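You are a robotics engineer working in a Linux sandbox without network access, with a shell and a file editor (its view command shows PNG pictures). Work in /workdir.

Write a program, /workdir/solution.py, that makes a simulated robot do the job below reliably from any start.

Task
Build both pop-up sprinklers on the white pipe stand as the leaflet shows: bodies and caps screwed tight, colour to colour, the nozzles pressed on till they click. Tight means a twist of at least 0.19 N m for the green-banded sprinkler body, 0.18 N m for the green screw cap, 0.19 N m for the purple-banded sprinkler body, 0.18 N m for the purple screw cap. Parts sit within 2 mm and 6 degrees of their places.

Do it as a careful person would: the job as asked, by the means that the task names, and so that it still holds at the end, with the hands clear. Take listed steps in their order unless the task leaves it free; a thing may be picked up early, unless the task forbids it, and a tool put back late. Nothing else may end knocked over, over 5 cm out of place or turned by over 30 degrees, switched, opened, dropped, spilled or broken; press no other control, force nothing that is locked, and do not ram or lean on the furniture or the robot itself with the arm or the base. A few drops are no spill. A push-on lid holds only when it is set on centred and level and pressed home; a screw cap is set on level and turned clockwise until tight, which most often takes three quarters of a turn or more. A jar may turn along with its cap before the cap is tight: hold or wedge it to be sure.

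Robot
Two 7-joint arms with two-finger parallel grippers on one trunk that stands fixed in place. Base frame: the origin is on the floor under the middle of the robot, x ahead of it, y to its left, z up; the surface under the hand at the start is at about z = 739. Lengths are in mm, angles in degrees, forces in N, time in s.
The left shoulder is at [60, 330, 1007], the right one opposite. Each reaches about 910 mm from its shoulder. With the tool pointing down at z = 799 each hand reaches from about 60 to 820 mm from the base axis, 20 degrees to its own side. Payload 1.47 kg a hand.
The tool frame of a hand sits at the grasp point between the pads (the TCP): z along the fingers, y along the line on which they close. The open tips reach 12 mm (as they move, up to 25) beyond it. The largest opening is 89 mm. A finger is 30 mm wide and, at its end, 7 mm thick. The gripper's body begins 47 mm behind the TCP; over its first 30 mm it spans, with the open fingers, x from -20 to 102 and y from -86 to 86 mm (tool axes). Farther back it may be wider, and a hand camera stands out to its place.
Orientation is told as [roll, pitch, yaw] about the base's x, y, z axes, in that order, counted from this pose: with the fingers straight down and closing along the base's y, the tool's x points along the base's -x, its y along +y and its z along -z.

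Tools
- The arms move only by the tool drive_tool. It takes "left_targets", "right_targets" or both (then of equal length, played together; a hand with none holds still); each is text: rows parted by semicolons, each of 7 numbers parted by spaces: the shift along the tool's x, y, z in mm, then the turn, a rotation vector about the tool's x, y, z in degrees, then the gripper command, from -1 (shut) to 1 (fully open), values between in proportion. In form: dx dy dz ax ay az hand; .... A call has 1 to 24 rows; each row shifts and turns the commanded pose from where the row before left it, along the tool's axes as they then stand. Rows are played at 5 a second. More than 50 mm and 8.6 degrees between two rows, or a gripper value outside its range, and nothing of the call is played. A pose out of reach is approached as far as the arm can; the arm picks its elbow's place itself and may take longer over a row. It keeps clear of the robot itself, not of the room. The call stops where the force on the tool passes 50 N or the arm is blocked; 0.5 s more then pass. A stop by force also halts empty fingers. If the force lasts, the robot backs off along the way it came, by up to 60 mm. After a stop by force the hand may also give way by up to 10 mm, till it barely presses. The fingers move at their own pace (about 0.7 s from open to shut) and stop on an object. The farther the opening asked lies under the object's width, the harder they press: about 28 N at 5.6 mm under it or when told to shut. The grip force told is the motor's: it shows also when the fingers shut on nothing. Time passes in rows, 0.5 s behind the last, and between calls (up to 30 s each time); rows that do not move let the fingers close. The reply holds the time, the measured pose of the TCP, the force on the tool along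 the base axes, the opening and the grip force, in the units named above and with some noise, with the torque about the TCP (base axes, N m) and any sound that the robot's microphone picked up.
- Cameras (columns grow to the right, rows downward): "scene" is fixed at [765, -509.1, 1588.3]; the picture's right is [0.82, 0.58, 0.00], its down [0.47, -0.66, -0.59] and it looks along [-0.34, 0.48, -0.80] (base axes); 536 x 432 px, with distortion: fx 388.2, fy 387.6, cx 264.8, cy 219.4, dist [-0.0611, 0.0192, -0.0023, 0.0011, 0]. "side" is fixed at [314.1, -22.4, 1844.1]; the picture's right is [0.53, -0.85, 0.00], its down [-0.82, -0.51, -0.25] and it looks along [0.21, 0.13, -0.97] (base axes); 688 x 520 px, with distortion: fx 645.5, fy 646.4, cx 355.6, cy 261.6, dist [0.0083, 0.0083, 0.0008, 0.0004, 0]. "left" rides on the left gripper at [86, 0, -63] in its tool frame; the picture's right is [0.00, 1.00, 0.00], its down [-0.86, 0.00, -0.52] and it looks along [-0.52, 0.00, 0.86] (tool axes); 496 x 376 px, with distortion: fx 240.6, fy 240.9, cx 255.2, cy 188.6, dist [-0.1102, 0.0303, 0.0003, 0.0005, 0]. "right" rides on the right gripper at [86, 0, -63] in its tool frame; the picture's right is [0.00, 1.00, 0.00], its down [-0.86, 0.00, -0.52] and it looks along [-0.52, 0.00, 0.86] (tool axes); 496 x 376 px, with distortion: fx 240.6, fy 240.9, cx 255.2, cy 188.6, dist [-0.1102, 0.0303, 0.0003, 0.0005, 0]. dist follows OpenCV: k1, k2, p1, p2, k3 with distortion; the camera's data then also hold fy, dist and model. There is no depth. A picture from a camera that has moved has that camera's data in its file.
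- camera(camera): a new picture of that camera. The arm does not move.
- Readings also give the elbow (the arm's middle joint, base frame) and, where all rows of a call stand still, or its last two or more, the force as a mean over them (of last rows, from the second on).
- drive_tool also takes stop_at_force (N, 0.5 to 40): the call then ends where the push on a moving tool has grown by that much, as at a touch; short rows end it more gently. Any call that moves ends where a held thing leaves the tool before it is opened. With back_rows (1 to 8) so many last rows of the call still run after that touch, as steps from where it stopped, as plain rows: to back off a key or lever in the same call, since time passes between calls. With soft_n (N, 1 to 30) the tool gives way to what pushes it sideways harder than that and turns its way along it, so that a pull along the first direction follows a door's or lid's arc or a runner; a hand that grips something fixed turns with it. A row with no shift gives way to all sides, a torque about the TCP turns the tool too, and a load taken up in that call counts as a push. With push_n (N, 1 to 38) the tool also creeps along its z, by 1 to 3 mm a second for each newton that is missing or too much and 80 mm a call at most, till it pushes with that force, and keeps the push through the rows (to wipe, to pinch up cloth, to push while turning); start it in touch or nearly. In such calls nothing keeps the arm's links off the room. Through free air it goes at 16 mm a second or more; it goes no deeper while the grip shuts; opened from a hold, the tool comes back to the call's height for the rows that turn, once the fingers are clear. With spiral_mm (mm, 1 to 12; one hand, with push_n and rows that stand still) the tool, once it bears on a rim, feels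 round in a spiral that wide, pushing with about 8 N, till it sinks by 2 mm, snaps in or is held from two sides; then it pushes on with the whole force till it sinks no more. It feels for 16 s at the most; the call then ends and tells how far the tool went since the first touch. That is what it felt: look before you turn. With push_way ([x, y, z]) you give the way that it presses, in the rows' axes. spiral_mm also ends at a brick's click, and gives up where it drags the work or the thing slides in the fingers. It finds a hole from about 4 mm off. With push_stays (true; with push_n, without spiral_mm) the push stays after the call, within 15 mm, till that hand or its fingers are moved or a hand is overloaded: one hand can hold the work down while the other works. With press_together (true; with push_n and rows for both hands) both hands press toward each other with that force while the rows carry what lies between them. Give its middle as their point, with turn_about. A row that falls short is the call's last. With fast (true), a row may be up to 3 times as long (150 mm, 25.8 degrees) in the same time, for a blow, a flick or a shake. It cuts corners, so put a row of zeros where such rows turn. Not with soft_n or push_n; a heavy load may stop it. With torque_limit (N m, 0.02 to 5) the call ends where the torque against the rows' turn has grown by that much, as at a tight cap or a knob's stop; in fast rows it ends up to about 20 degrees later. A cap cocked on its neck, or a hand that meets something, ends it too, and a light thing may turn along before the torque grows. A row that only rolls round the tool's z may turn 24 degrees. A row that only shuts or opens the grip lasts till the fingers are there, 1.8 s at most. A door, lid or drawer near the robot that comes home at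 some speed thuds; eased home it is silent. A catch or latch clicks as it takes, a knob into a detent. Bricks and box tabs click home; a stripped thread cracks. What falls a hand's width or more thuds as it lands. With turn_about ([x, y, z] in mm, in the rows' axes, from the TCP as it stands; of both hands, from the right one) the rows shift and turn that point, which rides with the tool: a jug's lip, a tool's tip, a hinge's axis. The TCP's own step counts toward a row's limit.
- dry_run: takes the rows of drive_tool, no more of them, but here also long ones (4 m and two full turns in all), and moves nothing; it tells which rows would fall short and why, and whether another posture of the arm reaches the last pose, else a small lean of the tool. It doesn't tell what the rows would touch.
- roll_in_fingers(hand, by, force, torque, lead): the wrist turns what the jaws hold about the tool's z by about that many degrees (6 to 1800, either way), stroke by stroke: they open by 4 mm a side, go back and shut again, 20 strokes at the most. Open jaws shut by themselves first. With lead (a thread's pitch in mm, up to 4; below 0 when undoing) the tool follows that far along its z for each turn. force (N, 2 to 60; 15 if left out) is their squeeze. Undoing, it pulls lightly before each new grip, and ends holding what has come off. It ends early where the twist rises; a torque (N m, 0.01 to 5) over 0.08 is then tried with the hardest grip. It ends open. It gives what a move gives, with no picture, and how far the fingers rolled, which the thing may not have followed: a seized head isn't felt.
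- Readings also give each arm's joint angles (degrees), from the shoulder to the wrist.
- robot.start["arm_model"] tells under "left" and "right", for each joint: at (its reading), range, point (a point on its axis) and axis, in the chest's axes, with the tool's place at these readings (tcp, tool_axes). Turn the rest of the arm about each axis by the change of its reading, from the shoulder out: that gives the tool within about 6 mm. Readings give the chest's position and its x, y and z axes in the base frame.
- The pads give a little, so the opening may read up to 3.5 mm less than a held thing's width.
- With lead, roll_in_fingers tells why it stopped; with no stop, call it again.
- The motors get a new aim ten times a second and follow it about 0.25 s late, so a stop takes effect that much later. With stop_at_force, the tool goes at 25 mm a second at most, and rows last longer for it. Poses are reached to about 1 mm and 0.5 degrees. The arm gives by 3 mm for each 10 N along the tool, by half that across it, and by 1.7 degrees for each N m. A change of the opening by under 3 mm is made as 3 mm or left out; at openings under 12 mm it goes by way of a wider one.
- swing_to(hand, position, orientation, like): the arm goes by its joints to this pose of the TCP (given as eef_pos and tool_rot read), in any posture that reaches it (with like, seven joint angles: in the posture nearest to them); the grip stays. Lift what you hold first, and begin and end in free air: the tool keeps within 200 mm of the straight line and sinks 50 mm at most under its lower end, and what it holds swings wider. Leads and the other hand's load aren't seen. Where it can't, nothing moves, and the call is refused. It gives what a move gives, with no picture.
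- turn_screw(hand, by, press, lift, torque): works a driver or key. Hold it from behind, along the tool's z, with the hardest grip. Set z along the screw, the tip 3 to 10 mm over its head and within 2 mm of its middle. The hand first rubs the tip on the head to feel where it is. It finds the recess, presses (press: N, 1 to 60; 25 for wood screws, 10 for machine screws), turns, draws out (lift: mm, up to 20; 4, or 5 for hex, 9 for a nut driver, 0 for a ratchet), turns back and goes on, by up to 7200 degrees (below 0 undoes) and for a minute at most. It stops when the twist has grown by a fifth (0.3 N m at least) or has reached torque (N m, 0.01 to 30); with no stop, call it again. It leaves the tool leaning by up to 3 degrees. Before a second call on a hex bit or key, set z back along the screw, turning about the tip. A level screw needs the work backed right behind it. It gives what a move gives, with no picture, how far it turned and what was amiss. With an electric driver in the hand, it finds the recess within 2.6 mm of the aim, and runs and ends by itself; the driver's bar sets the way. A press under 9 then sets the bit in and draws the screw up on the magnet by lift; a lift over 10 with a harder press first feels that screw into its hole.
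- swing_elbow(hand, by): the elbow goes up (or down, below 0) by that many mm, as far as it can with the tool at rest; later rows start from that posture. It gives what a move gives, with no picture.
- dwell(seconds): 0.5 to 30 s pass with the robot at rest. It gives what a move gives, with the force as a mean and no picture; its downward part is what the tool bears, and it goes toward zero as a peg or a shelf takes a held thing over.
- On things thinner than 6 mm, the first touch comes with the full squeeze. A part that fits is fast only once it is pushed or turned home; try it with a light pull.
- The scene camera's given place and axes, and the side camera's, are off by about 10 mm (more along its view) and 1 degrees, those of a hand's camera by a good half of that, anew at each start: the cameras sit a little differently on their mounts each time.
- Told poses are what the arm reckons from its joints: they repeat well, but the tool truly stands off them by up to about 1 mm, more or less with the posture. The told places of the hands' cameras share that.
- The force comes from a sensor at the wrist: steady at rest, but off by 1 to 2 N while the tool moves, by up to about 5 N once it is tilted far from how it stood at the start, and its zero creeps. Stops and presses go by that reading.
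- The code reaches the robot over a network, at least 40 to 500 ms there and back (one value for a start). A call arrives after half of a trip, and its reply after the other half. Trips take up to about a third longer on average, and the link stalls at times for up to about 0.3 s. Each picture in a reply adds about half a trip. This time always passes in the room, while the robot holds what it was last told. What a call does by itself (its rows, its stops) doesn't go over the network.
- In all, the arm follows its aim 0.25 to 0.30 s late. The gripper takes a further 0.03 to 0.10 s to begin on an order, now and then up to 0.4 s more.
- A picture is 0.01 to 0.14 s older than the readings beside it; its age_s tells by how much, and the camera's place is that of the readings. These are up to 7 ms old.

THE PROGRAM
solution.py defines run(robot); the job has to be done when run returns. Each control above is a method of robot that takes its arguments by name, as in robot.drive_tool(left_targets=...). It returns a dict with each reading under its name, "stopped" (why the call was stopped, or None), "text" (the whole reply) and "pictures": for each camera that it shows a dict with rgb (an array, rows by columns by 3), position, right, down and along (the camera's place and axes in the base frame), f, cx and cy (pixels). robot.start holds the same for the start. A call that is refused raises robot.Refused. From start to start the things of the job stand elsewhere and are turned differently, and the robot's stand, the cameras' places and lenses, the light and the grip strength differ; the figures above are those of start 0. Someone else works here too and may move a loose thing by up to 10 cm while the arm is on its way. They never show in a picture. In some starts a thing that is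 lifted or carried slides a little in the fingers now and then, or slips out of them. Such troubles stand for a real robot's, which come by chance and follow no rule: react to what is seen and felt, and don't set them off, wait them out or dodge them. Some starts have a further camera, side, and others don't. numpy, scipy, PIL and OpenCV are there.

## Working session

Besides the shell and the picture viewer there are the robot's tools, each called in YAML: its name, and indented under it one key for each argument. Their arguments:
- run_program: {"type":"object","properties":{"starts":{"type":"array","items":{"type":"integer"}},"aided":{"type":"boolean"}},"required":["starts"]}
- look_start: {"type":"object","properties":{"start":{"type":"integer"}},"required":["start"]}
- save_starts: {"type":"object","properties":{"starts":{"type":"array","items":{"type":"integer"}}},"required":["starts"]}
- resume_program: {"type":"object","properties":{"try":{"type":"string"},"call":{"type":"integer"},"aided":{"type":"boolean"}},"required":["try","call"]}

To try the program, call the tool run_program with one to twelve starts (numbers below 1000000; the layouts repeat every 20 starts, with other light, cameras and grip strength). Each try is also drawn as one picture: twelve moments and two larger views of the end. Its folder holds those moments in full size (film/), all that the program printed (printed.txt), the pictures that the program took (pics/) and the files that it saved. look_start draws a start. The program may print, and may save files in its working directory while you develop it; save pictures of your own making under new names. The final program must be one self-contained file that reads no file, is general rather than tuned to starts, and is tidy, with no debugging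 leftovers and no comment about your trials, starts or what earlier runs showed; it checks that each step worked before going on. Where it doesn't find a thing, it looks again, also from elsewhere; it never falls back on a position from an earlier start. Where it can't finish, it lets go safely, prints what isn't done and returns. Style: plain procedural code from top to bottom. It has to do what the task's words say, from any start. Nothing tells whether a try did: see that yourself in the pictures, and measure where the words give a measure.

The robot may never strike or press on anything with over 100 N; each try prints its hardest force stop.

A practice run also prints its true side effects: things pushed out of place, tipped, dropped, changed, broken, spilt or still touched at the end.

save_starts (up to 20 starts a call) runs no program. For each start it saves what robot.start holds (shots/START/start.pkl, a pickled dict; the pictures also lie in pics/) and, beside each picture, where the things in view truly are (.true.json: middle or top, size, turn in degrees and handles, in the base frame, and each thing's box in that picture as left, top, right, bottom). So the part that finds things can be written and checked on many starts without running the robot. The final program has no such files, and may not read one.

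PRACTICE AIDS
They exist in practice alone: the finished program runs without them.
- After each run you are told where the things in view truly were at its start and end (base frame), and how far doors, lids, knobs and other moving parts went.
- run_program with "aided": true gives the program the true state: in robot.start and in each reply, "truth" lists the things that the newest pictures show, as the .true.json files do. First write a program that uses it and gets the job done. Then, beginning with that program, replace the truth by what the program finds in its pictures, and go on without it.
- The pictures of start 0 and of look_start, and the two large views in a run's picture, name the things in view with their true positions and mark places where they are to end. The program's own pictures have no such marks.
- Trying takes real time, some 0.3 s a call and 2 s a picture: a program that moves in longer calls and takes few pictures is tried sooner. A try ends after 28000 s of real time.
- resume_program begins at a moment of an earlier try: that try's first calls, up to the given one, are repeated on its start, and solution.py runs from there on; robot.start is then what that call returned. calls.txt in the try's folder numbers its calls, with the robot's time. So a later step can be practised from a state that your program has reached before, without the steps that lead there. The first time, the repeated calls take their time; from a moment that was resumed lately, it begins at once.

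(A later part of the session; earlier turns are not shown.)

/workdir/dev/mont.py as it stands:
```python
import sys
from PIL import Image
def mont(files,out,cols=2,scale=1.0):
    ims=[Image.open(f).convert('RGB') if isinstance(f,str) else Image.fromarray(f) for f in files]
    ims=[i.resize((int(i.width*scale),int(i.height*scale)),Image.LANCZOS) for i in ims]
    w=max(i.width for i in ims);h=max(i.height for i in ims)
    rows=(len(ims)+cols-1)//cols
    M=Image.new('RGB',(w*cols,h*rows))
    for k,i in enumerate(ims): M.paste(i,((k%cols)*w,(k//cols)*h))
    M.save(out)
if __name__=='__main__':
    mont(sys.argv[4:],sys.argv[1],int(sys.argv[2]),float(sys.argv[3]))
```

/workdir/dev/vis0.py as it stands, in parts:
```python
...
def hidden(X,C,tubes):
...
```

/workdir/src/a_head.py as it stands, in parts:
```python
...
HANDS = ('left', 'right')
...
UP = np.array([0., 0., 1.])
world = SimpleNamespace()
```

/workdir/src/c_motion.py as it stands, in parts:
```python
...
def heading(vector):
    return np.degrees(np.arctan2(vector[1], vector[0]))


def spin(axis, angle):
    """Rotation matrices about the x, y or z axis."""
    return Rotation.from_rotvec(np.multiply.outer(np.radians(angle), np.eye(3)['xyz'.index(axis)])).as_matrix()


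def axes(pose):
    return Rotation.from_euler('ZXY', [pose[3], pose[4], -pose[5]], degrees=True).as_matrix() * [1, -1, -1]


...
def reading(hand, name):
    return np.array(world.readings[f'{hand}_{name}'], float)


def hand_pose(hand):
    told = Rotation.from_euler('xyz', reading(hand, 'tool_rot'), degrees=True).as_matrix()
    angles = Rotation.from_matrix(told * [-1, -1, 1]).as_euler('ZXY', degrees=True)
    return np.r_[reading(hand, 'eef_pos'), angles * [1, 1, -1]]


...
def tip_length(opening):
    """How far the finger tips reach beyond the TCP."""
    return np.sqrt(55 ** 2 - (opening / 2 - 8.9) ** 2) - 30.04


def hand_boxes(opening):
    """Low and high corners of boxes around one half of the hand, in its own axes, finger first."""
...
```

```bash
cd /workdir; cat > src/d_vision.py <<'EOF'

# ---------------------------------------------------------------- cameras and outlines

def make_view(hand, shot):
    return SimpleNamespace(hand=hand, image=shot['rgb'].astype(np.float32), place=np.array(shot['position']),
                           turn=np.c_[shot['right'], shot['down'], shot['along']], lens=shot['dist'],
                           focal=np.array([shot['f'], shot['fy']]), middle=np.array([shot['cx'], shot['cy']]),
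                           pose=hand_pose(hand), opening=float(reading(hand, 'gripper_width')),
                           free=np.ones(shot['rgb'].shape[:2], np.uint8), colours=None)


def take_view(hand):
    world.readings.update(world.robot.dwell(seconds=0.5))
    return make_view(hand, world.robot.camera(camera=hand)['pictures'][hand])


def eye(view):
    return view.place + view.turn @ world.mount[view.hand][:3]


def project(view, points, mount=None):
    """Pixels of points in the base frame; mount is the camera's shift and turn from its told place."""
    mount = world.mount[view.hand] if mount is None else mount
    seen = ((points - view.place) @ view.turn - mount[:3]) @ cv2.Rodrigues(np.radians(mount[3:]))[0]
    flat = seen[..., :2] / np.maximum(seen[..., 2:], 5)
    k1, k2, p1, p2, k3 = view.lens
    square = np.minimum(flat[..., :1] ** 2 + flat[..., 1:] ** 2, 3)
    stretch = 1 + square * (k1 + square * (k2 + square * k3)) + 2 * flat @ [[p2], [p1]]
    return (flat * stretch + square * [p2, p1]) * view.focal + view.middle


def cover(view, points):
    """Marks the pixels behind a convex body as hidden."""
    hull = cv2.convexHull(project(view, points).round().astype(np.int32))
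    cv2.fillConvexPoly(view.free, hull, 0)
    cv2.polylines(view.free, [hull], True, 0, 5)


def cover_fingers(view):
    for box, side in product(hand_boxes(view.opening)[:3], (1, -1)):
        box = np.maximum(box, [-99, view.opening / 2, -99])
        cover(view, np.array(list(product(*box.T))) * [1, side, 1] @ axes(view.pose).T + view.pose[:3])
    view.free[:3] = view.free[-3:] = view.free[:, :3] = view.free[:, -3:] = 0
    return view


def lookup(image, pixels):
    index = np.clip(pixels + 0.5, 0, [image.shape[1] - 1, image.shape[0] - 1]).astype(int)
    return image[index[..., 1], index[..., 0]]


def frame_along(axis):
    """A rotation whose z is that axis and whose y is level."""
    return spin('z', heading(axis)) @ spin('y', np.degrees(np.arccos(np.clip(axis[2], -1, 1))))


def rod_outline(tubes, viewer):
    """Points and tangents of the rims and flanks of a stack of tubes that the viewer can see."""
    ring = spin('z', np.arange(3.75, 360, 7.5))
    points, tangents = [], []
    for outer, inner, low, high, _ in tubes:
        for radius, height in product({outer, inner} - {0}, (low, high)):
            points.append(ring[:, :, 0] * radius + height * UP)
            tangents.append(ring[:, :, 1])
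        spread = np.degrees(np.arccos(outer / max(norm(viewer[:2]), outer)))
        heights = np.linspace(low, high, int(min(high - low, 20)) + 2)[1:-1, None]
        for flank in spin('z', heading(viewer) + np.array([spread, -spread]))[:, :, 0]:
            points.append(flank * outer + heights * UP)
            tangents.append(np.ones_like(heights) * UP)
    points, tangents = np.vstack(points), np.vstack(tangents)
    rays = viewer - points
    run = (rays[:, :2] ** 2).sum(1) + 1e-9
    nearest = -(points * rays)[:, :2].sum(1) / run
    visible = np.ones(len(points), bool)
    for outer, _, low, high, _ in tubes:
        half = np.sqrt(np.maximum(nearest ** 2 - ((points[:, :2] ** 2).sum(1) - (outer - 0.1) ** 2) / run, 0))
        slab = np.sort(([low + 0.04, high - 0.04] - points[:, 2:]) / (rays[:, 2:] + 1e-9))
        visible &= np.minimum(nearest + half, slab[:, 1]) <= np.maximum(np.maximum(nearest - half, slab[:, 0]), 0)
    return points[visible], tangents[visible]


def outline(rods, viewer):
    pieces = []
    for foot, axis, tubes in rods:
        turn = frame_along(axis)
        points, tangents = rod_outline(tubes, (viewer - foot) @ turn)
        pieces.append([points @ turn.T + foot, tangents @ turn.T])
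    return np.concatenate(pieces, axis=1)


def finger_outline(opening):
    pieces = []
    for (start, end, count), side in product(FINGER_EDGES[:6 if opening < 55 else 4], (1, -1)):
        points = (np.linspace(start, end, count) + [0, opening / 2, tip_length(opening)]) * [1, side, 1]
        pieces.append([points, np.gradient(points, axis=0)])
    return np.concatenate(pieces, axis=1)


def nearest_edges(view, pixels, normals, reach):
    """How far along each normal the likeliest edge lies, and how strong it is."""
    steps = np.arange(-reach - 1.5, reach + 1.51, 0.5)
    profile = 0
    for aside in (-1, 0, 1):
        line = (pixels + aside * normals[:, ::-1] * [-1, 1])[:, None] + steps[:, None] * normals[:, None]
        profile += cv2.remap(view.image, line.astype(np.float32), None, cv2.INTER_CUBIC, borderMode=cv2.BORDER_REPLICATE)
    slope = norm(profile[:, 3:] - profile[:, :-3], axis=2) / 7.8
    before, here, after, steps = slope[:, :-2], slope[:, 1:-1], slope[:, 2:], steps[2:-3] + 0.25
    merit = (here >= before) * (here > after) * (here > 2) * np.sqrt(here) * np.exp(-(steps / reach) ** 2)
    best = np.arange(len(pixels)), merit.argmax(1)
    between = 0.25 * (before - after)[best] / np.minimum((before - 2 * here + after)[best], -1e-6)
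    return steps[best[1]] + np.clip(between, -0.25, 0.25), here[best] * (merit[best] > 0)


def fit(sightings, start, spread, reaches):
    """Changes the values till the outlines lie on the edges in the pictures.

    A sighting is a view, a function that gives an outline as a viewer sees it, and a function that
    turns the values into that outline's turn and origin and the camera's mount.  Returns the
    values and, for each sighting, the share of its outline that lies on an edge.
    """
    def pixels_of(view, place, points, values):
        turn, origin, mount = place(values)
        return project(view, points @ turn.T + origin, mount)

    start, spread = np.array(start, float), np.array(spread, float)
    values, nudges = start.copy(), np.eye(len(start)) * 0.01
    for reach in reaches:
        slopes, misses, weights, support = [np.zeros((0, len(start)))], [[]], [[]], []
        for view, shape, place in sightings:
            turn, origin, _ = place(values)
            points, tangents = shape((eye(view) - origin) @ turn)
            pixels = pixels_of(view, place, points, values)
            free = lookup(view.free, pixels) > 0
            if free.sum() < max(12, 0.25 * len(free)):
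                support.append(np.nan)
                continue
            points, pixels = points[free], pixels[free]
            along = pixels_of(view, place, points + 0.1 * tangents[free], values) - pixels
            normals = along[:, ::-1] * [1, -1] / (norm(along, axis=1, keepdims=True) + 1e-12)
            miss, strength = nearest_edges(view, pixels, normals, reach)
            slopes.append(np.transpose([((pixels_of(view, place, points, values + nudge) - pixels) * normals).sum(1)
                                        for nudge in nudges]) / 0.01)
            misses.append(miss)
            weights.append(np.minimum(strength / 10, 1))
            support.append(np.mean(np.minimum(strength / 5, 1) * (abs(miss) < 0.8)))
        slopes, misses, weights = np.vstack(slopes), np.concatenate(misses), np.concatenate(weights)
        change = np.zeros(len(start))
        for _ in range(6):
            trust = slopes.T * weights ** 2 / (1 + ((misses - slopes @ change) / (0.22 * reach)) ** 2)
            change = np.linalg.solve(trust @ slopes + np.diag(spread ** -2), trust @ misses + (start - values) / spread ** 2)
        values += change
    return values, np.array(support)


def finger_sighting(view, first):
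    """The hand's own fingers, for a fit whose values hold the camera's mount from that index on."""
    shape = finger_outline(view.opening)
    bare = SimpleNamespace(**vars(view))
    bare.free = np.pad(np.ones_like(view.free)[3:-3, 3:-3], 3)
    return bare, lambda viewer: shape, lambda values: (axes(view.pose), view.pose[:3], values[first:first + 6])

EOF
cat > src/b_model.py <<'EOF'
# Edges of a finger that its camera sees, from the pad's face and the tip: start, end, sample count.
FINGER_EDGES = [((13, 2.5, 1), (13, 6, 1), 5), ((16.24, 6.8, -4), (16.24, 6.8, -14), 8),
                ((9, 0, -1.43), (-9, 0, -1.43), 10), ((-14.08, 0, -7), (-14.08, 0, -28), 14),
                ((7, 8.8, -10.38), (7, 11.5, -10.38), 3), ((8.06, 13.85, -18), (8.06, 13.85, -33), 10)]

EOF
cat > dev/off.py <<'EOF'
import glob,pickle,time,sys,os
for f in sorted(glob.glob('/workdir/src/[a-y]_*.py')): exec(compile(open(f).read(),f,'exec'))
sys.path.insert(0,'/workdir/dev')
from mont import mont
np.set_printoptions(suppress=True,precision=2,linewidth=200)
def log(*a): print(*a)
def loadview(f,h=None):
    d=pickle.load(open(f,'rb')); h=h or ('left' if 'left' in os.path.basename(f) else 'right')
    world.readings=d['last']; v=make_view(h,d['pic']); v.truth=d['truth']; return v
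def rundir(s): return glob.glob(f'/workdir/runs/01[45]_start{s}')[0]
def load(s):
    D=rundir(s); g=lambda p:[loadview(f) for f in sorted(glob.glob(f'{D}/{p}.pkl'))]
    return g('sv_*'),g('fing_*'),g('st_*'),pickle.load(open(D+'/truth.pkl','rb'))
def overlay(v,uv,cen=None,half=60,z=6,uv2=None):
    if cen is None: cen=(uv.min(0)+uv.max(0))/2
    x0,y0=int(cen[0])-half,int(cen[1])-half
    M=np.array([[z,0,-(x0-.5)*z-.5],[0,z,-(y0-.5)*z-.5]],float)
    im=cv2.warpAffine(v.image.astype(np.uint8),M,(int(2*half*z),int(2*half*z)),flags=cv2.INTER_CUBIC)
    for U,col in ((uv,(255,0,0)),(uv2,(0,255,255))):
        if U is None: continue
        for p in U@M[:,:2].T+M[:,2]:
            if np.abs(p).max()<1e4: cv2.circle(im,(int(round(p[0])),int(round(p[1]))),1,col,-1)
    return im
def ortho(v,origin,yaw,z,half=(160,140),res=.4):
    a,b=np.meshgrid(np.arange(-half[0],half[0],res),-np.arange(-half[1],half[1],res))
    P=np.stack([a,b,0*a+z],-1)@spin('z',yaw).T+origin
    u=project(v,P).astype(np.float32)
    return cv2.remap(v.image,u,None,cv2.INTER_CUBIC).clip(0,255).astype(np.uint8)
EOF
cat > dev/t2.py <<'EOF'
exec(open('/workdir/dev/off.py').read())
ims=[]
for s in range(20,40):
    sv,fg,st,T=load(s); world.mount={h:np.zeros(6) for h in HANDS}
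    out=f'{s}'
    for i,h in enumerate(HANDS):
        t=time.time()
        m,sup=fit([finger_sighting(v,0) for v in (sv[4*i],fg[i])],np.zeros(6),[10,10,20,1,1,1],(14,12,12,8,6,4,3,2,2))
        world.mount[h]=m; out+=f' {m} {sup}'
    print(out)
    S=[t for t in T if 'stand' in t['name']][0]
    if s in(20,27):
        print(S,[t for t in T if 'holder' in t['name']][:1],[t for t in T if 'leaflet' in t['name']],{t['name'] for t in T})
        o=np.r_[S['centre'][:2],S['foot_top_z'][0]]
        ims+=[ortho(v,o,S['yaw'],17) for v in (sv[3],st[1])]
mont(ims,'/workdir/v/a.png',2,1)
EOF
python3 dev/t2.py
```

```text
20 [ 1.1  -3.73 11.88 -0.82  0.    0.09] [0.89 0.93] [-2.82  8.11  5.29 -1.07  0.28 -0.04] [0.96 0.94]
{'name': 'white pipe stand', 'centre': [520.0, 86.0, 761.0], 'size': [263.0, 194.0, 53.0], 'yaw': -78.0, 'tilt': 0, 'foot_top_z': [734.0, 787.0]} [{'name': 'wooden parts holder', 'centre': [433.0, -256.0, 753.0], 'size': [120.0, 50.0, 38.0], 'yaw': -108.0, 'tilt': 0, 'foot_top_z': [734.0, 772.0]}] [{'name': 'leaflet', 'centre': [869.0, 204.0, 867.0], 'size': [420.0, 193.0, 265.0], 'yaw': -82.0, 'tilt': 0, 'foot_top_z': [734.0, 999.0]}] {'purple-banded sprinkler body', 'wiper seal', 'purple screw cap', 'short riser stem', 'nozzle filter', 'yellow spray nozzle', 'red spray nozzle', 'tall riser stem', 'short riser spring', 'green-banded sprinkler body', 'white pipe stand', 'green screw cap', 'tall riser spring', 'leaflet', 'wooden parts holder'}
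21 [ 1.08  4.6   2.95 -0.43  0.69 -0.03] [0.92 1.  ] [ 2.74 -3.04 -5.41  0.05 -0.17  0.62] [0.83 0.98]
22 [-5.4  -7.05 -6.53 -0.5   0.32  0.49] [0.97 0.87] [-0.14  1.2   2.27 -0.54  0.45 -0.53] [0.94 1.  ]
23 [-9.04  0.2  -7.01 -0.81  0.8  -0.68] [0.99 0.58] [ 4.19  0.72  1.75 -0.08  0.76  0.69] [0.87 0.97]
24 [ 1.27  3.03 17.68 -0.13  0.63 -0.09] [0.88 0.93] [-0.81  1.4  -4.44 -0.07 -1.    0.05] [0.97 0.99]
25 [-1.63  3.47 -3.4  -0.97  0.65 -0.18] [0.95 1.  ] [-0.88 -5.08  0.14 -0.47  0.63 -0.39] [0.88 0.97]
26 [  4.18  -2.82 -12.07  -0.31   0.12  -1.24] [0.34 0.54] [ 2.68 -2.58  0.1  -0.34 -0.48  0.13] [0.91 0.99]
27 [-0.71  4.2  -9.63 -0.67 -0.59  0.35] [0.97 1.  ] [ 2.61  0.97  5.68 -0.19  0.18 -0.14] [0.89 0.96]
{'name': 'white pipe stand', 'centre': [560.0, 5.0, 757.0], 'size': [263.0, 194.0, 53.0], 'yaw': -92.0, 'tilt': 0, 'foot_top_z': [731.0, 784.0]} [{'name': 'wooden parts holder', 'centre': [278.0, -315.0, 750.0], 'size': [120.0, 50.0, 38.0], 'yaw': -93.0, 'tilt': 0, 'foot_top_z': [731.0, 769.0]}] [{'name': 'leaflet', 'centre': [817.0, -69.0, 863.0], 'size': [420.0, 193.0, 265.0], 'yaw': -101.0, 'tilt': 0, 'foot_top_z': [731.0, 996.0]}] {'purple-banded sprinkler body', 'wiper seal', 'purple screw cap', 'short riser stem', 'nozzle filter', 'yellow spray nozzle', 'red spray nozzle', 'elbow box', 'tall riser stem', 'short riser spring', 'green-banded sprinkler body', 'white pipe stand', 'green screw cap', 'tall riser spring', 'leaflet', 'wooden parts holder'}
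28 [ 5.83 -0.44  1.06 -0.44  0.28 -0.09] [0.99 0.93] [-6.17  1.51 -7.36 -0.7   0.25 -0.06] [0.97 0.99]
29 [ 5.8  -1.83  2.79 -0.42  0.39 -0.16] [0.94 0.92] [ 0.74 -1.71  1.59 -1.12  0.15  0.13] [0.95 1.  ]
30 [ 3.27  2.91  1.36 -0.53 -0.01  0.37] [0.96 0.98] [ 5.36 -2.43  7.04 -0.75  0.36  0.08] [0.93 0.96]
31 [ 2.55 -2.17 -4.31 -0.51  0.51 -0.02] [0.98 1.  ] [-0.82 -6.16 -5.94 -0.66  0.15  0.53] [0.82 0.98]
32 [-1.11 -0.03  4.47 -0.9  -0.22  0.1 ] [0.9 1. ] [-0.65 -4.7  -0.31 -0.1   0.13  0.47] [0.79 0.98]
33 [ 0.65 -0.83  5.26  0.14 -0.21 -2.18] [0.22 0.3 ] [ 1.64  0.95 -5.82 -0.57  0.01 -0.26] [0.95 1.  ]
34 [-1.13  0.52  4.53 -0.61  0.55  0.13] [0.98 0.95] [-1.85  2.42  5.39 -0.14  0.2   1.64] [0.26 0.27]
35 [-0.38  1.33  4.58 -0.48  0.09 -0.26] [0.98 0.96] [-4.73  0.06  8.99 -0.3   0.4   0.85] [0.92 0.96]
36 [ 0.71 -2.78 -2.76 -0.31  1.27 -0.45] [0.95 0.81] [  2.17   6.22 -10.07  -0.68   0.07   0.01] [0.99 1.  ]
37 [-2.47  0.55  0.49 -0.57  0.16  0.07] [0.98 0.91] [-8.62  5.3  11.41  0.02  0.62  1.32] [0.28 0.08]
38 [ 1.61  5.02 -6.75 -0.48  0.29  0.44] [0.96 0.98] [-6.85 -3.39  3.45 -0.38  0.22  0.06] [0.94 0.95]
39 [-1.49  1.32 -0.19 -0.36  0.14  0.15] [1. 1.] [ 2.73  3.77 -1.5  -0.53  0.17  0.11] [0.93 0.99]
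```

View /workdir/v/a.png

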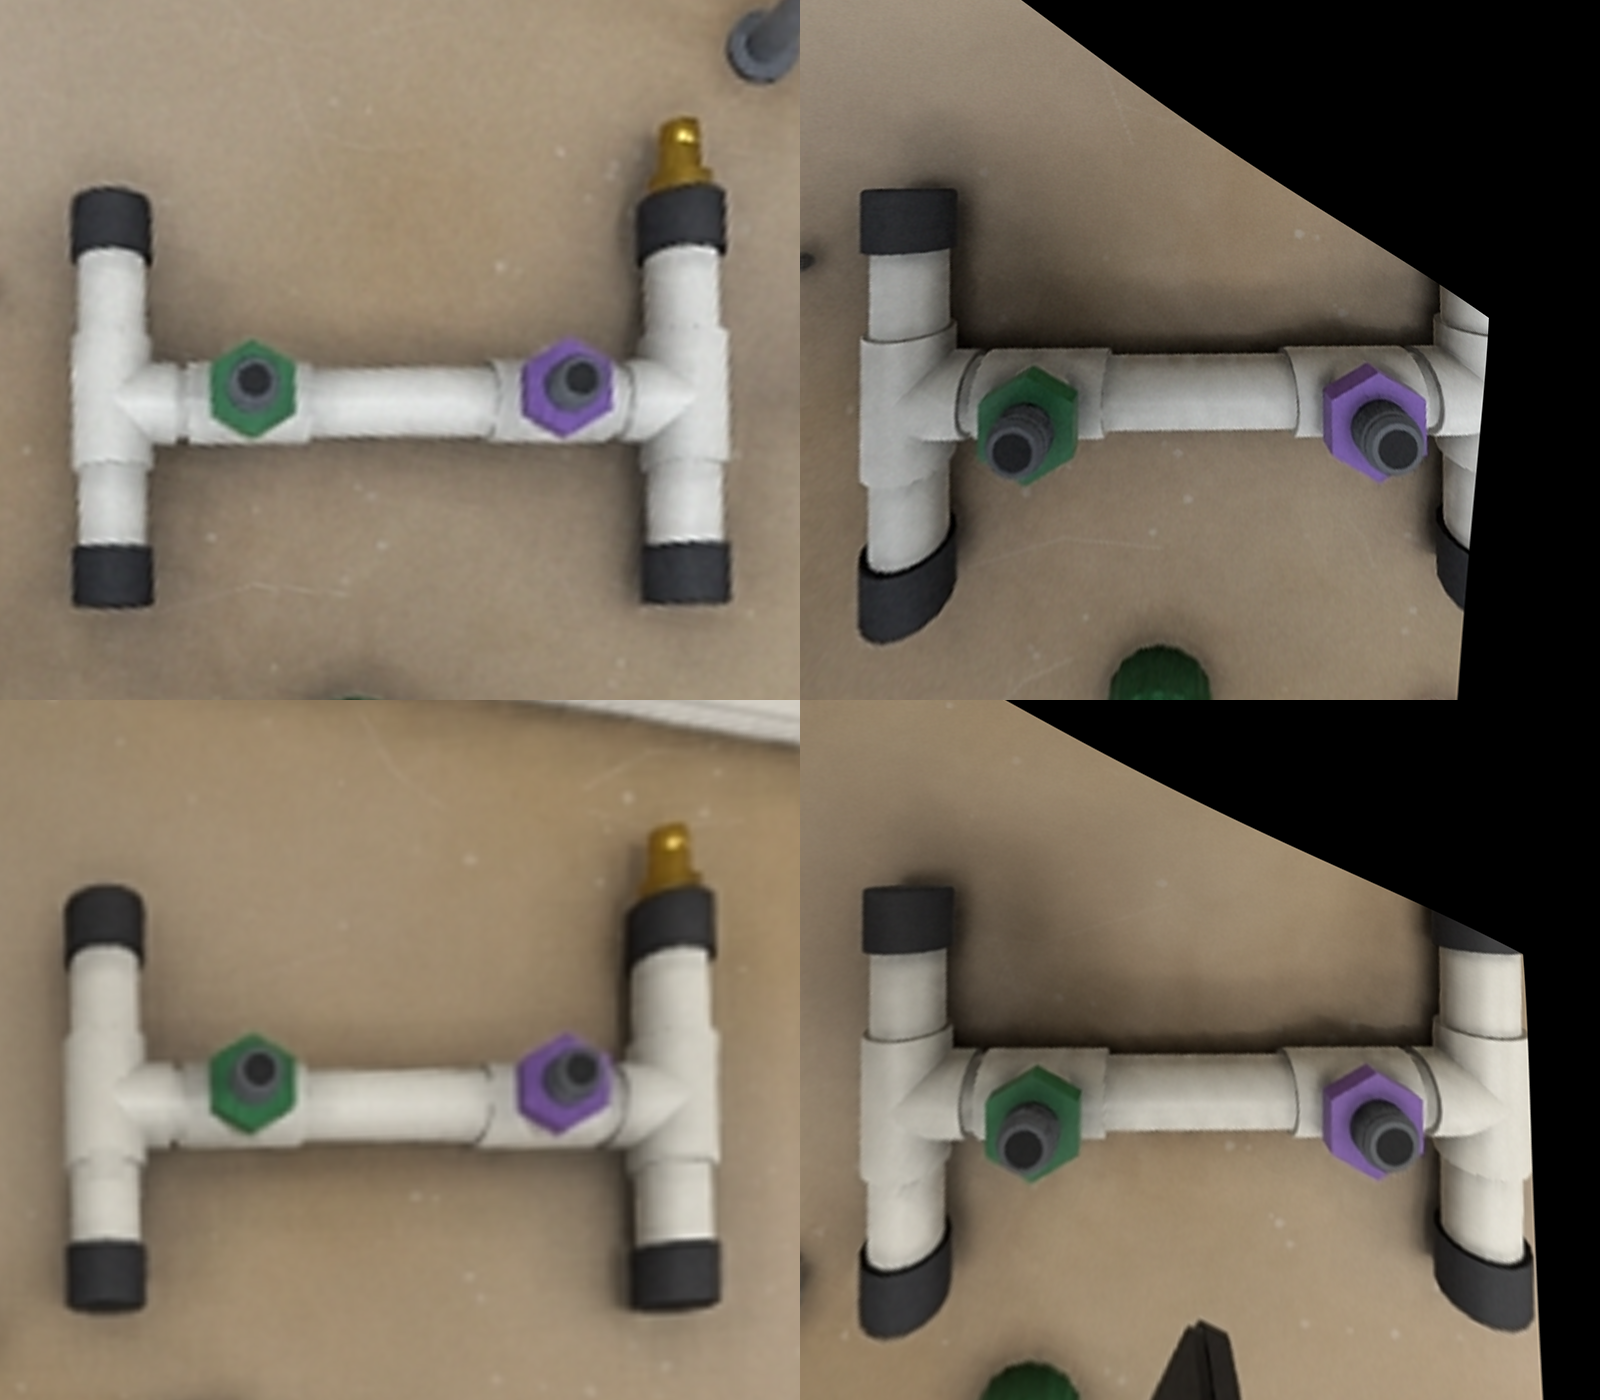

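```bash
cd /workdir; cat > src/b_model.py <<'EOF'

# ---------------------------------------------------------------- the kit

# Every part is a stack of tubes: (outer radius, bore radius, from, to, colour).
def body_tubes(length, colour):
    return [(18.4, 10, 0, 18, 'dark'), (18.4, 0, 18, 42, colour), (18.4, 16, 42, length, 'dark')]


def stem_tubes(length):
    return [(15, 0, 1, 3, 'grey'), (8.3, 0, 3, length - 7, 'grey'), (7, 4.8, length - 7, length, 'grey')]


def spring_tubes(length):
    return [(11.2, 9.4, 0, 1, 'wire'), (11.2, 0, 1, length - 1, 'wire'), (11.2, 9.4, length - 1, length, 'wire')]


def cap_tubes(colour):
    return [(22.75, 19, 0.5, 15.8, colour), (21.06, 12.53, 17.9, 18, colour)]


def nozzle_tubes(colour):
    return [(10.45, 7.3, 0, 15.6, colour), (9.5, 2.25, 16.9, 17, colour)]


SEAL_TUBES = [(15.5, 8.9, 0, 6, 'light'), (18, 0, 6, 8, 'light'), (12, 8.9, 8, 14, 'light')]
FILTER_TUBES = [(4.3, 0, 2, 20.5, 'grey'), (6.7, 3.15, 20.5, 22, 'light')]

# The stand as rods (foot, axis, tubes) about the middle between its posts.
POSTS = {'green': -60., 'purple': 60.}
CROSS_PIPE = [(16, 0, -82, -58, 'dark'), (13.4, 0, -58, -26, 'light'), (16.3, 0, -26, 26, 'light'),
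              (13.4, 0, 26, 58, 'light'), (16, 0, 58, 82, 'dark')]
MAIN_PIPE = [(16.3, 0, -86, -36, 'light'), (13.4, 0, -36, 36, 'light'), (16.3, 0, 36, 86, 'light')]
PIPES = [((0, 0, 17), (1, 0, 0), MAIN_PIPE), ((-115, 0, 17), (0, 1, 0), CROSS_PIPE),
         ((115, 0, 17), (0, 1, 0), CROSS_PIPE + [(7.5, 0, 82, 112, 'yellow')])]


def post_tubes(colour):
    return [(17, 0, 34, 42, colour), (9.86, 0, 42, 50.8, 'grey'), (8, 6.08, 52.9, 53, 'grey')]


# Edges of a finger that its camera sees, from the pad's face and the tip: start, end, sample count.
FINGER_EDGES = [((13, 2.5, 1), (13, 6, 1), 5), ((16.24, 6.8, -4), (16.24, 6.8, -14), 8),
                ((9, 0, -1.43), (-9, 0, -1.43), 10), ((-14.08, 0, -7), (-14.08, 0, -28), 14),
                ((7, 8.8, -10.38), (7, 11.5, -10.38), 3), ((8.06, 13.85, -18), (8.06, 13.85, -33), 10)]

EOF
cat >> dev/off.py <<'EOF'
def tubes_of(n):
    if 'stem' in n: return stem_tubes(99 if 'short' in n else 134)
    if 'spring' in n: return spring_tubes(59.5 if 'short' in n else 94.5)
    if 'cap' in n: return cap_tubes(n.split()[0])
    if 'spray' in n: return nozzle_tubes(n.split()[0])
    if 'seal' in n: return SEAL_TUBES
    if 'filter' in n: return FILTER_TUBES
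    if 'body' in n: return body_tubes(85 if 'green' in n else 120,n.split('-')[0])
EOF
cat > dev/t3.py <<'EOF'
exec(open('/workdir/dev/off.py').read())
REF={}
for s in range(20,40):
    sv,fg,st,T=load(s); world.mount={h:np.zeros(6) for h in HANDS}; t0=time.time()
    for i,h in enumerate(HANDS):
        S=[finger_sighting(v,0) for v in (sv[4*i],fg[i])]; best=[]
        for g in product((0,-7,7),(0,-7,7),(0,10,-10)):
            m,sup=fit(S,np.r_[g,0,0,0],[10,10,20,1,1,1],(12,10,8,6,4,3,2,2)); best.append((sup.min(),m))
            if sup.min()>.75: break
        world.mount[h]=max(best,key=lambda b:b[0])[1]
        if len(best)>1: print('  ',s,h,len(best),max(b[0] for b in best))
    F=dict(world.mount)
    S=[t for t in T if 'stand' in t['name']][0]; z=S['foot_top_z'][0]
    o=np.r_[S['centre'][:2],0]-spin('z',S['yaw'])@[0,15,0]
    things=[([((POSTS[c],0,0),UP,post_tubes(c)[1:]) for c in POSTS],[o[0],o[1],S['yaw']],'stand')]
    for t in T:
        if tubes_of(t['name']) and t['tilt']<3 and 'body' not in t['name'] and 'spring' not in t['name']: things.append(([((0,0,0),UP,tubes_of(t['name']))],t['centre'][:2]+[0],t['name']))
    V=[cover_fingers(v) for v in sv+st]; sg=[]
    for k,(rods,p,n) in enumerate(things):
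        for v in V:
            if not lookup(v.free,project(v,np.r_[p[:2],z+20])): continue
            i=6*HANDS.index(v.hand)
            sg.append((v,lambda e,r=rods:outline(r,e),lambda x,k=k,i=i:(cv2.Rodrigues(UP*np.radians(x[15+3*k]))[0],np.array([x[13+3*k],x[14+3*k],x[12]]),x[i:i+6])))
    x0=np.r_[F['left'],F['right'],z,np.ravel([p for _,p,_ in things])]
    x0[[3,9]]+=.5; x0[[1,7]]+=.9
    x,sup=fit(sg,x0,[10,10,10,1,1,1]*2+[3]+[2,2,1]*len(things),(4,3,2,1.5,1.5))
    d=(x-x0)[13:].reshape(-1,3)[:,:2]
    print(s,'dL',x[:6]-F['left'],'dR',x[6:12]-F['right'],'z',round(x[12]-z,1),'xy',d.mean(0),d.std(0),'sup',np.nanmean(sup).round(2),round(time.time()-t0),flush=True)
    REF[s]=dict(mount=dict(left=x[:6],right=x[6:12]),fing=F,table=x[12],things=[(n,x[13+3*k:16+3*k]) for k,(_,_,n) in enumerate(things)])
pickle.dump(REF,open('/workdir/dev/ref.pkl','wb'))
EOF
OMP_NUM_THREADS=1 python3 dev/t3.py
```

```text
   20 left 2 0.8918919
20 dL [ 0.92  2.16 -1.33  0.95 -0.18 -0.04] dR [ 0.54  0.86 -0.77  0.46 -0.07  0.27] z 0.9 xy [-0.19 -0.32] [0.36 0.3 ] sup 0.88 2
21 dL [ 0.69 -0.11 -2.85  0.05 -0.27  0.03] dR [-0.23  1.41 -1.86  0.68  0.38 -0.35] z 1.1 xy [0.07 0.16] [0.57 0.42] sup 0.78 1
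22 dL [-0.81  0.76 -0.76  0.28  0.26 -0.14] dR [-0.14  1.27 -0.58  0.69 -0.01 -0.13] z 0.4 xy [-0.07  0.85] [0.43 0.35] sup 0.84 2
   23 left 27 0.57958114
23 dL [ 1.28  1.37 -0.75  0.43 -0.67  0.27] dR [ 0.17  1.77 -1.77  0.54 -0.07  0.14] z 1.1 xy [ 0.4  -0.03] [0.43 0.33] sup 0.81 2
24 dL [ 2.3   1.69 -2.48  0.47 -0.7   0.25] dR [-1.32  1.36 -1.99  0.46  0.67 -0.31] z 1.4 xy [-0.32  0.64] [0.49 0.36] sup 0.8 2
25 dL [ 0.99  1.11 -0.16  0.53 -0.4   0.07] dR [ 1.46  1.08 -0.92  0.42 -0.51  0.31] z 1.3 xy [0.37 0.63] [0.33 0.29] sup 0.82 2
   26 left 4 0.8378378
26 dL [ 1.71  0.35 -1.68 -0.01 -0.44  0.35] dR [-0.15  1.22 -1.43  0.05  0.1  -0.09] z 1.8 xy [-0.3  -0.37] [0.36 0.72] sup 0.81 2
27 dL [-1.69  2.41 -1.88  1.02  0.67 -0.18] dR [-0.16  1.84 -1.36  0.4   0.01 -0.03] z 1.4 xy [-0.15  0.1 ] [0.37 0.39] sup 0.81 2
   28 left 3 0.92973065
28 dL [ 0.68  0.01 -0.23  0.18 -0.26  0.29] dR [-0.61  0.75 -0.33  0.28  0.27 -0.01] z -0.1 xy [ 0.45 -0.01] [0.38 0.44] sup 0.81 2
   29 left 3 0.9195752
29 dL [ 0.81  0.4  -0.62  0.25 -0.21  0.18] dR [ 0.25  1.07 -0.49  0.6   0.02 -0.1 ] z 1.0 xy [ 0.54 -0.47] [0.28 0.4 ] sup 0.82 2
   30 right 2 0.92586887
30 dL [-0.09  1.39 -0.68  0.27 -0.04 -0.01] dR [-1.06  0.68 -1.    0.14  0.44 -0.3 ] z 1.0 xy [-0.27  0.33] [0.4  0.23] sup 0.83 2
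31 dL [ 0.02  1.28 -0.49  0.74 -0.08  0.09] dR [ 0.3   1.24 -0.99  0.73  0.12 -0.09] z 0.2 xy [0.13 0.61] [0.41 0.29] sup 0.81 2
32 dL [ 0.93  1.35 -0.76  0.7  -0.34  0.12] dR [-0.35  1.2  -0.78  0.52  0.21 -0.31] z 1.0 xy [-0.12 -0.13] [0.28 0.22] sup 0.84 2
   33 left 7 0.9594595
33 dL [ 1.39  0.01 -0.23 -0.08 -0.48  0.25] dR [ 0.98  1.7  -1.97  0.67 -0.11  0.08] z 1.2 xy [-0.29 -0.54] [0.39 0.52] sup 0.85 2
   34 right 19 0.9559497
34 dL [ 0.82  1.77 -1.23  0.53 -0.31  0.12] dR [ 0.81  1.97 -2.07  0.62 -0.22  0.12] z 1.5 xy [ 0.62 -0.27] [0.37 0.33] sup 0.79 2
35 dL [ 0.35  1.6   0.12  0.93 -0.1  -0.01] dR [-0.93 -1.27  1.39 -0.39  0.22 -0.24] z -1.2 xy [-0.17  0.01] [0.5  0.94] sup 0.79 2
36 dL [ 1.09  0.46 -1.36 -0.1  -0.61  0.45] dR [-0.22  1.42 -1.1   0.47  0.2  -0.08] z 1.0 xy [-0.04 -0.31] [0.27 0.41] sup 0.76 1
   37 right 27 0.72705245
37 dL [-0.33  0.96 -0.56  0.21  0.25 -0.03] dR [ 0.02  2.56 -0.55  0.41  0.11 -0.4 ] z 0.6 xy [0.47 0.68] [0.99 0.4 ] sup 0.61 2
   38 right 3 0.9443341
38 dL [ 0.53  0.3  -0.48 -0.02 -0.19  0.03] dR [ 0.04  0.8  -0.74  0.46  0.03 -0.04] z 0.8 xy [0.24 0.28] [0.31 0.38] sup 0.84 2
39 dL [ 0.95  0.16 -1.41  0.33 -0.41  0.39] dR [-0.06 -1.07  1.91  0.21  0.17 -0.27] z -1.6 xy [0.38 0.61] [0.37 0.64] sup 0.78 2
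```

```bash
cd /workdir; python3 - <<'EOF'
s=open('src/d_vision.py').read()
s=s.replace('''def fit(sightings''','''def edge_normals(view, points, tangents, mount=None):
    along = project(view, points + 0.1 * tangents, mount) - project(view, points, mount)
    return along[:, ::-1] * [1, -1] / (norm(along, axis=1, keepdims=True) + 1e-12)


def edge_votes(view, points, tangents, shifts):
    """How well an outline lies on the picture's edges at each of many shifts."""
    rise, run = np.gradient(cv2.GaussianBlur(np.sqrt(view.image), (0, 0), 1.2), axis=(0, 1))
    normals, votes = edge_normals(view, points, tangents), np.zeros(len(shifts))
    for point, normal in zip(points, normals):
        if lookup(view.free, project(view, point)):
            pixels = project(view, point + shifts)
            votes += np.sqrt(norm(lookup(run, pixels) * normal[0] + lookup(rise, pixels) * normal[1], axis=1))
    return votes


def grid(half, step, size):
    """Points round zero, a step apart, in so many dimensions."""
    return np.array(list(product(np.arange(-half, half + step / 2, step), repeat=size)))


def fit(sightings''')
s=s.replace('''            turn, origin, _ = place(values)
''','''            turn, origin, mount = place(values)
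''').replace('''            along = pixels_of(view, place, points + 0.1 * tangents[free], values) - pixels
            normals = along[:, ::-1] * [1, -1] / (norm(along, axis=1, keepdims=True) + 1e-12)
''','''            normals = edge_normals(view, points @ turn.T + origin, tangents[free] @ turn.T, mount)
''')
s+='''
def mount_from_fingers(views):
    """Where a hand's camera sits on its mount, from the fingers that it sees, and how well they fit."""
    sightings, shifts, votes = [finger_sighting(view, 0) for view in views], grid(21, 1.5, 3) * [1, 1, 1.5], 0
    for view, _, _ in sightings:
        points, tangents = finger_outline(view.opening) @ axes(view.pose).T
        votes += edge_votes(view, points + view.pose[:3], tangents, -shifts @ view.turn.T)
    fits = [fit(sightings, np.r_[shift, 0, 0, 0], [10, 10, 20, 1, 1, 1], (5, 4, 3, 2, 2))
            for shift in shifts[np.argsort(-votes)[:8]]]
    mount, support = max(fits, key=lambda result: result[1].mean())
    return mount, support.mean()

'''
open('src/d_vision.py','w').write(s)
s=open('dev/t3.py').read()
a=s.index("        S=[finger_s"); b=s.index("    F=dict")
s=s[:a]+"        world.mount[h],q=mount_from_fingers([sv[4*i+1],fg[i]]); print(round(q,2),end=' ')\n"+s[b:]
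s=s.replace("*2+[3]+","*2+[.01]+").replace("(4,3,2,1.5,1.5)","(5,4,3,2,2,1.5,1.5)")
open('dev/t3.py','w').write(s)
EOF
OMP_NUM_THREADS=1 python3 dev/t3.py
```

```text
0.87 0.76 20 dL [ 1.92  2.54 -0.24  1.38 -0.66  0.38] dR [ 1.75 -0.48  0.16 -0.01 -0.84  0.18] z 0.0 xy [-0.05 -0.32] [0.41 0.32] sup 0.88 4
0.99 1.0 21 dL [-0.29  0.08 -1.31  0.33  0.26 -0.11] dR [ 0.42 -0.62  0.59 -0.04  0.08 -0.13] z 0.0 xy [0.27 0.11] [0.53 0.4 ] sup 0.78 3
0.79 0.8 22 dL [-1.41  0.63 -0.23  0.16  0.76 -0.34] dR [ 0.33 -0.16 -0.37  0.45  0.27 -0.59] z -0.0 xy [0.54 2.27] [0.88 1.7 ] sup 0.64 4
0.98 0.97 23 dL [ 0.81 -1.39 -0.21 -0.46 -0.4   0.13] dR [-0.19  1.01 -0.52  0.43  0.09  0.  ] z 0.0 xy [ 0.53 -0.04] [0.49 0.35] sup 0.81 4
0.94 1.0 24 dL [ 2.43  0.67 -0.77  0.26 -0.71  0.15] dR [ 0.17  1.88 -0.44  1.04 -0.06  0.  ] z 0.0 xy [-0.18  0.64] [0.52 0.34] sup 0.8 4
0.93 0.98 25 dL [-1.06 -0.63  1.86  0.06  0.6  -0.21] dR [ 1.32  0.32  0.73  0.39 -0.45  0.27] z 0.0 xy [0.56 0.71] [0.37 0.33] sup 0.82 4
0.63 0.62 26 dL [-1.08 -0.57  0.92  0.02  0.69 -0.02] dR [-0.97  0.7  -0.39  0.19  0.44 -0.99] z 0.0 xy [-0.87  0.46] [0.4  1.09] sup 0.65 3
0.96 0.96 27 dL [-1.92  0.53  0.12  0.52  0.78 -0.18] dR [-1.15  0.65 -0.48  0.21  0.51 -0.22] z 0.0 xy [0.03 0.16] [0.33 0.39] sup 0.8 4
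0.89 0.91 28 dL [ 1.99  0.17 -0.12  0.14 -0.94  0.68] dR [-1.92  0.8  -0.32  0.24  0.9  -0.21] z -0.0 xy [0.43 0.02] [0.4  0.43] sup 0.81 3
0.74 0.99 29 dL [ 0.55  1.32  0.43  0.28 -0.11  0.2 ] dR [ 0.03  0.13 -0.01  0.41  0.14 -0.15] z 0.0 xy [ 0.58 -0.44] [0.28 0.38] sup 0.82 4
0.98 0.96 30 dL [-0.08  0.55 -0.    0.14 -0.09 -0.1 ] dR [-1.28 -0.63 -0.37 -0.18  0.58 -0.4 ] z 0.0 xy [-0.13  0.27] [0.48 0.23] sup 0.83 4
1.0 0.99 31 dL [-0.45  1.48 -0.51  0.88  0.16 -0.05] dR [ 0.86 -0.58 -0.43 -0.05 -0.09  0.14] z 0.0 xy [0.2  0.61] [0.42 0.3 ] sup 0.81 4
0.96 0.97 32 dL [ 0.21  0.85  0.6   0.74  0.01 -0.2 ] dR [ 0.12 -0.52  0.94 -0.05  0.07 -0.09] z 0.0 xy [ 0.02 -0.11] [0.29 0.23] sup 0.84 3
0.98 0.91 33 dL [ 1.64 -0.28  0.96  0.11 -0.62  0.29] dR [-0.59  1.1  -1.01  0.75  0.58 -0.4 ] z 0.0 xy [-0.13 -0.49] [0.39 0.52] sup 0.85 3
0.94 0.93 34 dL [ 1.63  1.26 -0.12  0.56 -0.91  0.53] dR [ 1.74  0.95 -0.65  0.49 -0.7   0.41] z 0.0 xy [ 0.8  -0.26] [0.33 0.37] sup 0.78 4
0.96 0.95 35 dL [ 0.18  2.27 -0.43  0.9  -0.02 -0.02] dR [-0.74  0.22  0.25  0.04  0.08 -0.15] z -0.0 xy [-0.44 -0.07] [0.55 1.01] sup 0.79 3
0.89 0.98 36 dL [-0.74  0.24  0.5   0.1   0.34 -0.02] dR [ 0.31 -0.33  0.85 -0.04 -0.05  0.02] z 0.0 xy [ 0.07 -0.29] [0.26 0.31] sup 0.8 3
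0.89 0.86 37 dL [ 1.12  0.84 -0.81  0.28 -0.45  0.46] dR [-0.73 -0.31  0.39 -0.34  0.46 -0.14] z 0.0 xy [-0.51  0.36] [1.24 0.46] sup 0.78 4
0.99 0.97 38 dL [ 0.62  0.21  0.11  0.08 -0.24  0.04] dR [ 0.07  0.68  0.06  0.61  0.02 -0.05] z 0.0 xy [0.36 0.28] [0.32 0.38] sup 0.84 3
0.99 0.96 39 dL [-0.59  1.98 -3.03  0.75  0.28  0.02] dR [-0.09  0.58  0.28  0.4   0.26 -0.28] z -0.0 xy [0.07 0.65] [0.25 0.65] sup 0.78 4
```

```bash
cd /workdir; cat > dev/t4.py <<'EOF'
exec(open('/workdir/dev/off.py').read())
for s in (20,21,22,26,31,37,39):
    sv,fg,st,T=load(s)
    rel=lambda v:np.r_[(v.place-v.pose[:3])@axes(v.pose),Rotation.from_matrix(axes(v.pose).T@v.turn).as_euler('zyx',degrees=True)]
    print(s,rel(fg[0]),rel(fg[1]),fg[0].focal,fg[0].image.shape)
    print('    ',np.array([norm((rel(v)-rel(fg[v.hand=='right']))[:3]) for v in sv+st]))
EOF
python3 dev/t4.py
```

```text
20 [ 86.98   0.38 -62.68  89.97 -31.14  -0.15] [ 87.06  -0.03 -61.79  89.99 -31.06  -0.13] [240.6 240.9] (376, 496, 3)
     [1.09 1.06 0.35 0.28 0.44 1.14 0.27 0.45 0.14 0.31 0.56 1.56 0.51 0.62]
21 [ 87.31   0.15 -62.84  89.96 -31.15  -0.06] [ 85.72   0.07 -62.21  89.99 -31.11  -0.01] [240.6 240.9] (376, 496, 3)
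     [0.43 0.29 0.72 0.17 0.53 0.26 0.58 0.31 0.2  0.78 0.36 0.47 0.54 0.65]
22 [ 86.86   0.25 -62.87  90.08 -31.12   0.09] [ 85.46  -0.06 -62.37  90.11 -31.1    0.09] [240.6 240.9] (376, 496, 3)
     [0.18 0.77 0.61 0.14 0.3  0.52 0.48 0.55 0.41 0.63 0.52 0.28 0.47 0.18]
26 [ 86.93   0.31 -62.6   89.96 -31.09   0.03] [ 85.47  -0.13 -62.59  90.   -31.07   0.04] [240.6 240.9] (376, 496, 3)
     [0.25 1.11 0.58 0.82 0.35 1.41 0.68 0.73 0.27 0.34 0.46 1.15 0.42 0.46]
31 [ 86.85   0.2  -62.61  90.1  -31.16   0.08] [ 85.64   0.12 -62.2   90.09 -31.16   0.09] [240.6 240.9] (376, 496, 3)
     [0.27 0.35 0.29 0.46 0.33 0.04 0.07 0.35 0.27 0.28 0.41 0.99 0.53 0.2 ]
37 [ 87.05   0.61 -62.99  90.01 -31.16   0.01] [ 85.51   0.08 -62.45  89.97 -31.18   0.04] [240.6 240.9] (376, 496, 3)
     [0.81 0.74 0.44 0.45 0.3  0.54 0.12 0.22 2.11 0.35 0.25 0.45 0.37 0.72]
39 [ 87.16   0.56 -62.87  89.89 -31.14   0.01] [ 85.69  -0.11 -62.29  89.88 -31.13  -0.07] [240.6 240.9] (376, 496, 3)
     [0.56 0.37 0.6  0.61 0.36 0.34 0.06 0.81 1.24 0.65 0.37 0.57 0.51 0.59]
```

```bash
cd /workdir; cat > dev/t4.py <<'EOF'
exec(open('/workdir/dev/off.py').read())
rel=lambda v:np.r_[(v.place-v.pose[:3])@axes(v.pose),Rotation.from_matrix(axes(v.pose).T@v.turn).as_euler('zyx',degrees=True)]
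for s in (0,1,2,3):
    d=pickle.load(open(f'shots/{s}/start.pkl','rb')); world.readings=d
    print(s,*[rel(make_view(h,d['pictures'][h])) for h in HANDS])
for f in sorted(glob.glob('runs/005_start0/fing_*'))[::2]+sorted(glob.glob('runs/005_start0/l_green_s*'))+sorted(glob.glob('runs/013_start0/stemtop?.pkl')):
    v=loadview(f,'right' if 'right' in f else 'left'); print(os.path.basename(f),rel(v),v.pose)
d=pickle.load(open(f,'rb')); print({k:v for k,v in d['pic'].items() if k!='rgb'})
EOF
python3 dev/t4.py
```

```text
0 [ 87.1    0.5  -63.    90.03 -31.17   0.06] [ 85.3   -0.1  -62.3   90.02 -31.12   0.08]
1 [ 86.9    0.24 -62.7   90.03 -31.15  -0.1 ] [ 85.4    0.01 -62.4   89.96 -31.15  -0.06]
2 [ 87.1    0.5  -62.6   90.11 -31.13   0.06] [ 85.5   -0.   -62.4   90.11 -31.14   0.08]
3 [ 86.79   0.3  -62.85  89.88 -31.06  -0.07] [ 83.6   -0.2  -59.4   89.91 -31.07  -0.05]
fing_left_0.pkl [ 87.04   0.25 -62.73  89.96 -31.16  -0.07] [559.6 599.7 899.9  -0.2   0.   31. ]
fing_left_35.pkl [ 87.04   0.35 -62.73  89.95 -31.16  -0.07] [559.6 599.8 899.9  -0.2   0.   31. ]
fing_left_70.pkl [ 87.04   0.35 -62.73  89.95 -31.16  -0.07] [559.6 599.8 899.9  -0.2   0.   31. ]
fing_right_0.pkl [ 85.61  -0.   -62.36  89.99 -31.16  -0.04] [ 560.  -480.   900.4   -0.     0.    30.8]
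fing_right_35.pkl [ 85.61  -0.   -62.36  89.99 -31.16  -0.04] [ 560.  -480.   900.4   -0.     0.    30.8]
fing_right_70.pkl [ 85.55   0.1  -62.28  89.99 -31.15  -0.04] [ 560.  -480.   900.5   -0.     0.    30.8]
l_green_s0.pkl [ 87.     0.33 -63.05  89.93 -31.05  -0.06] [353.   77.7 806.6 -40.9  -0.1  -0.1]
l_green_s1.pkl [ 87.03   0.34 -62.91  89.99 -31.11  -0.05] [331.8   96.1  805.4  -40.55  -0.09  30.8 ]
l_green_s2.pkl [ 86.79   0.52 -62.69  90.04 -31.16   0.02] [360.6  66.6 806.1  49.4   0.   -9.8]
l_green_s3.pkl [ 87.1    0.28 -62.82  89.92 -31.2   -0.04] [339.3  31.  806.3  59.1   0.   35.3]
l_green_s4.pkl [ 87.02   0.22 -63.    89.98 -31.1    0.02] [ 370.8   78.6  806.  -131.     0.    -0.2]
l_green_s5.pkl [ 87.08   0.32 -62.76  90.03 -31.15  -0.01] [ 397.2    75.    805.3  -170.66    0.09   24.8 ]
stemtop3.pkl [ 86.97   0.3  -63.15  89.96 -31.12   0.02] [491.9 145.6 951.7 127.3   0.3   0.3]
stemtop4.pkl [ 87.19   0.25 -63.    89.95 -31.09  -0.03] [493.8 145.8 964.7 -23.   -0.1  -0. ]
stemtop5.pkl [ 86.84   0.42 -63.    90.05 -31.12   0.01] [492.6 145.3 955.7 -23.   -0.3  -0.2]
{'position': array([ 572.7,  111.2, 1018.4]), 'right': array([-0.39, -0.92,  0.01]), 'down': array([-0.79,  0.34,  0.52]), 'along': array([-0.48,  0.2 , -0.85]), 'f': 240.6, 'cx': 255.2, 'cy': 188.6, 'fy': 240.9, 'dist': array([-0.11,  0.03,  0.  ,  0.  ,  0.  ]), 'model': 'radial', 'age_s': 0.068}
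```

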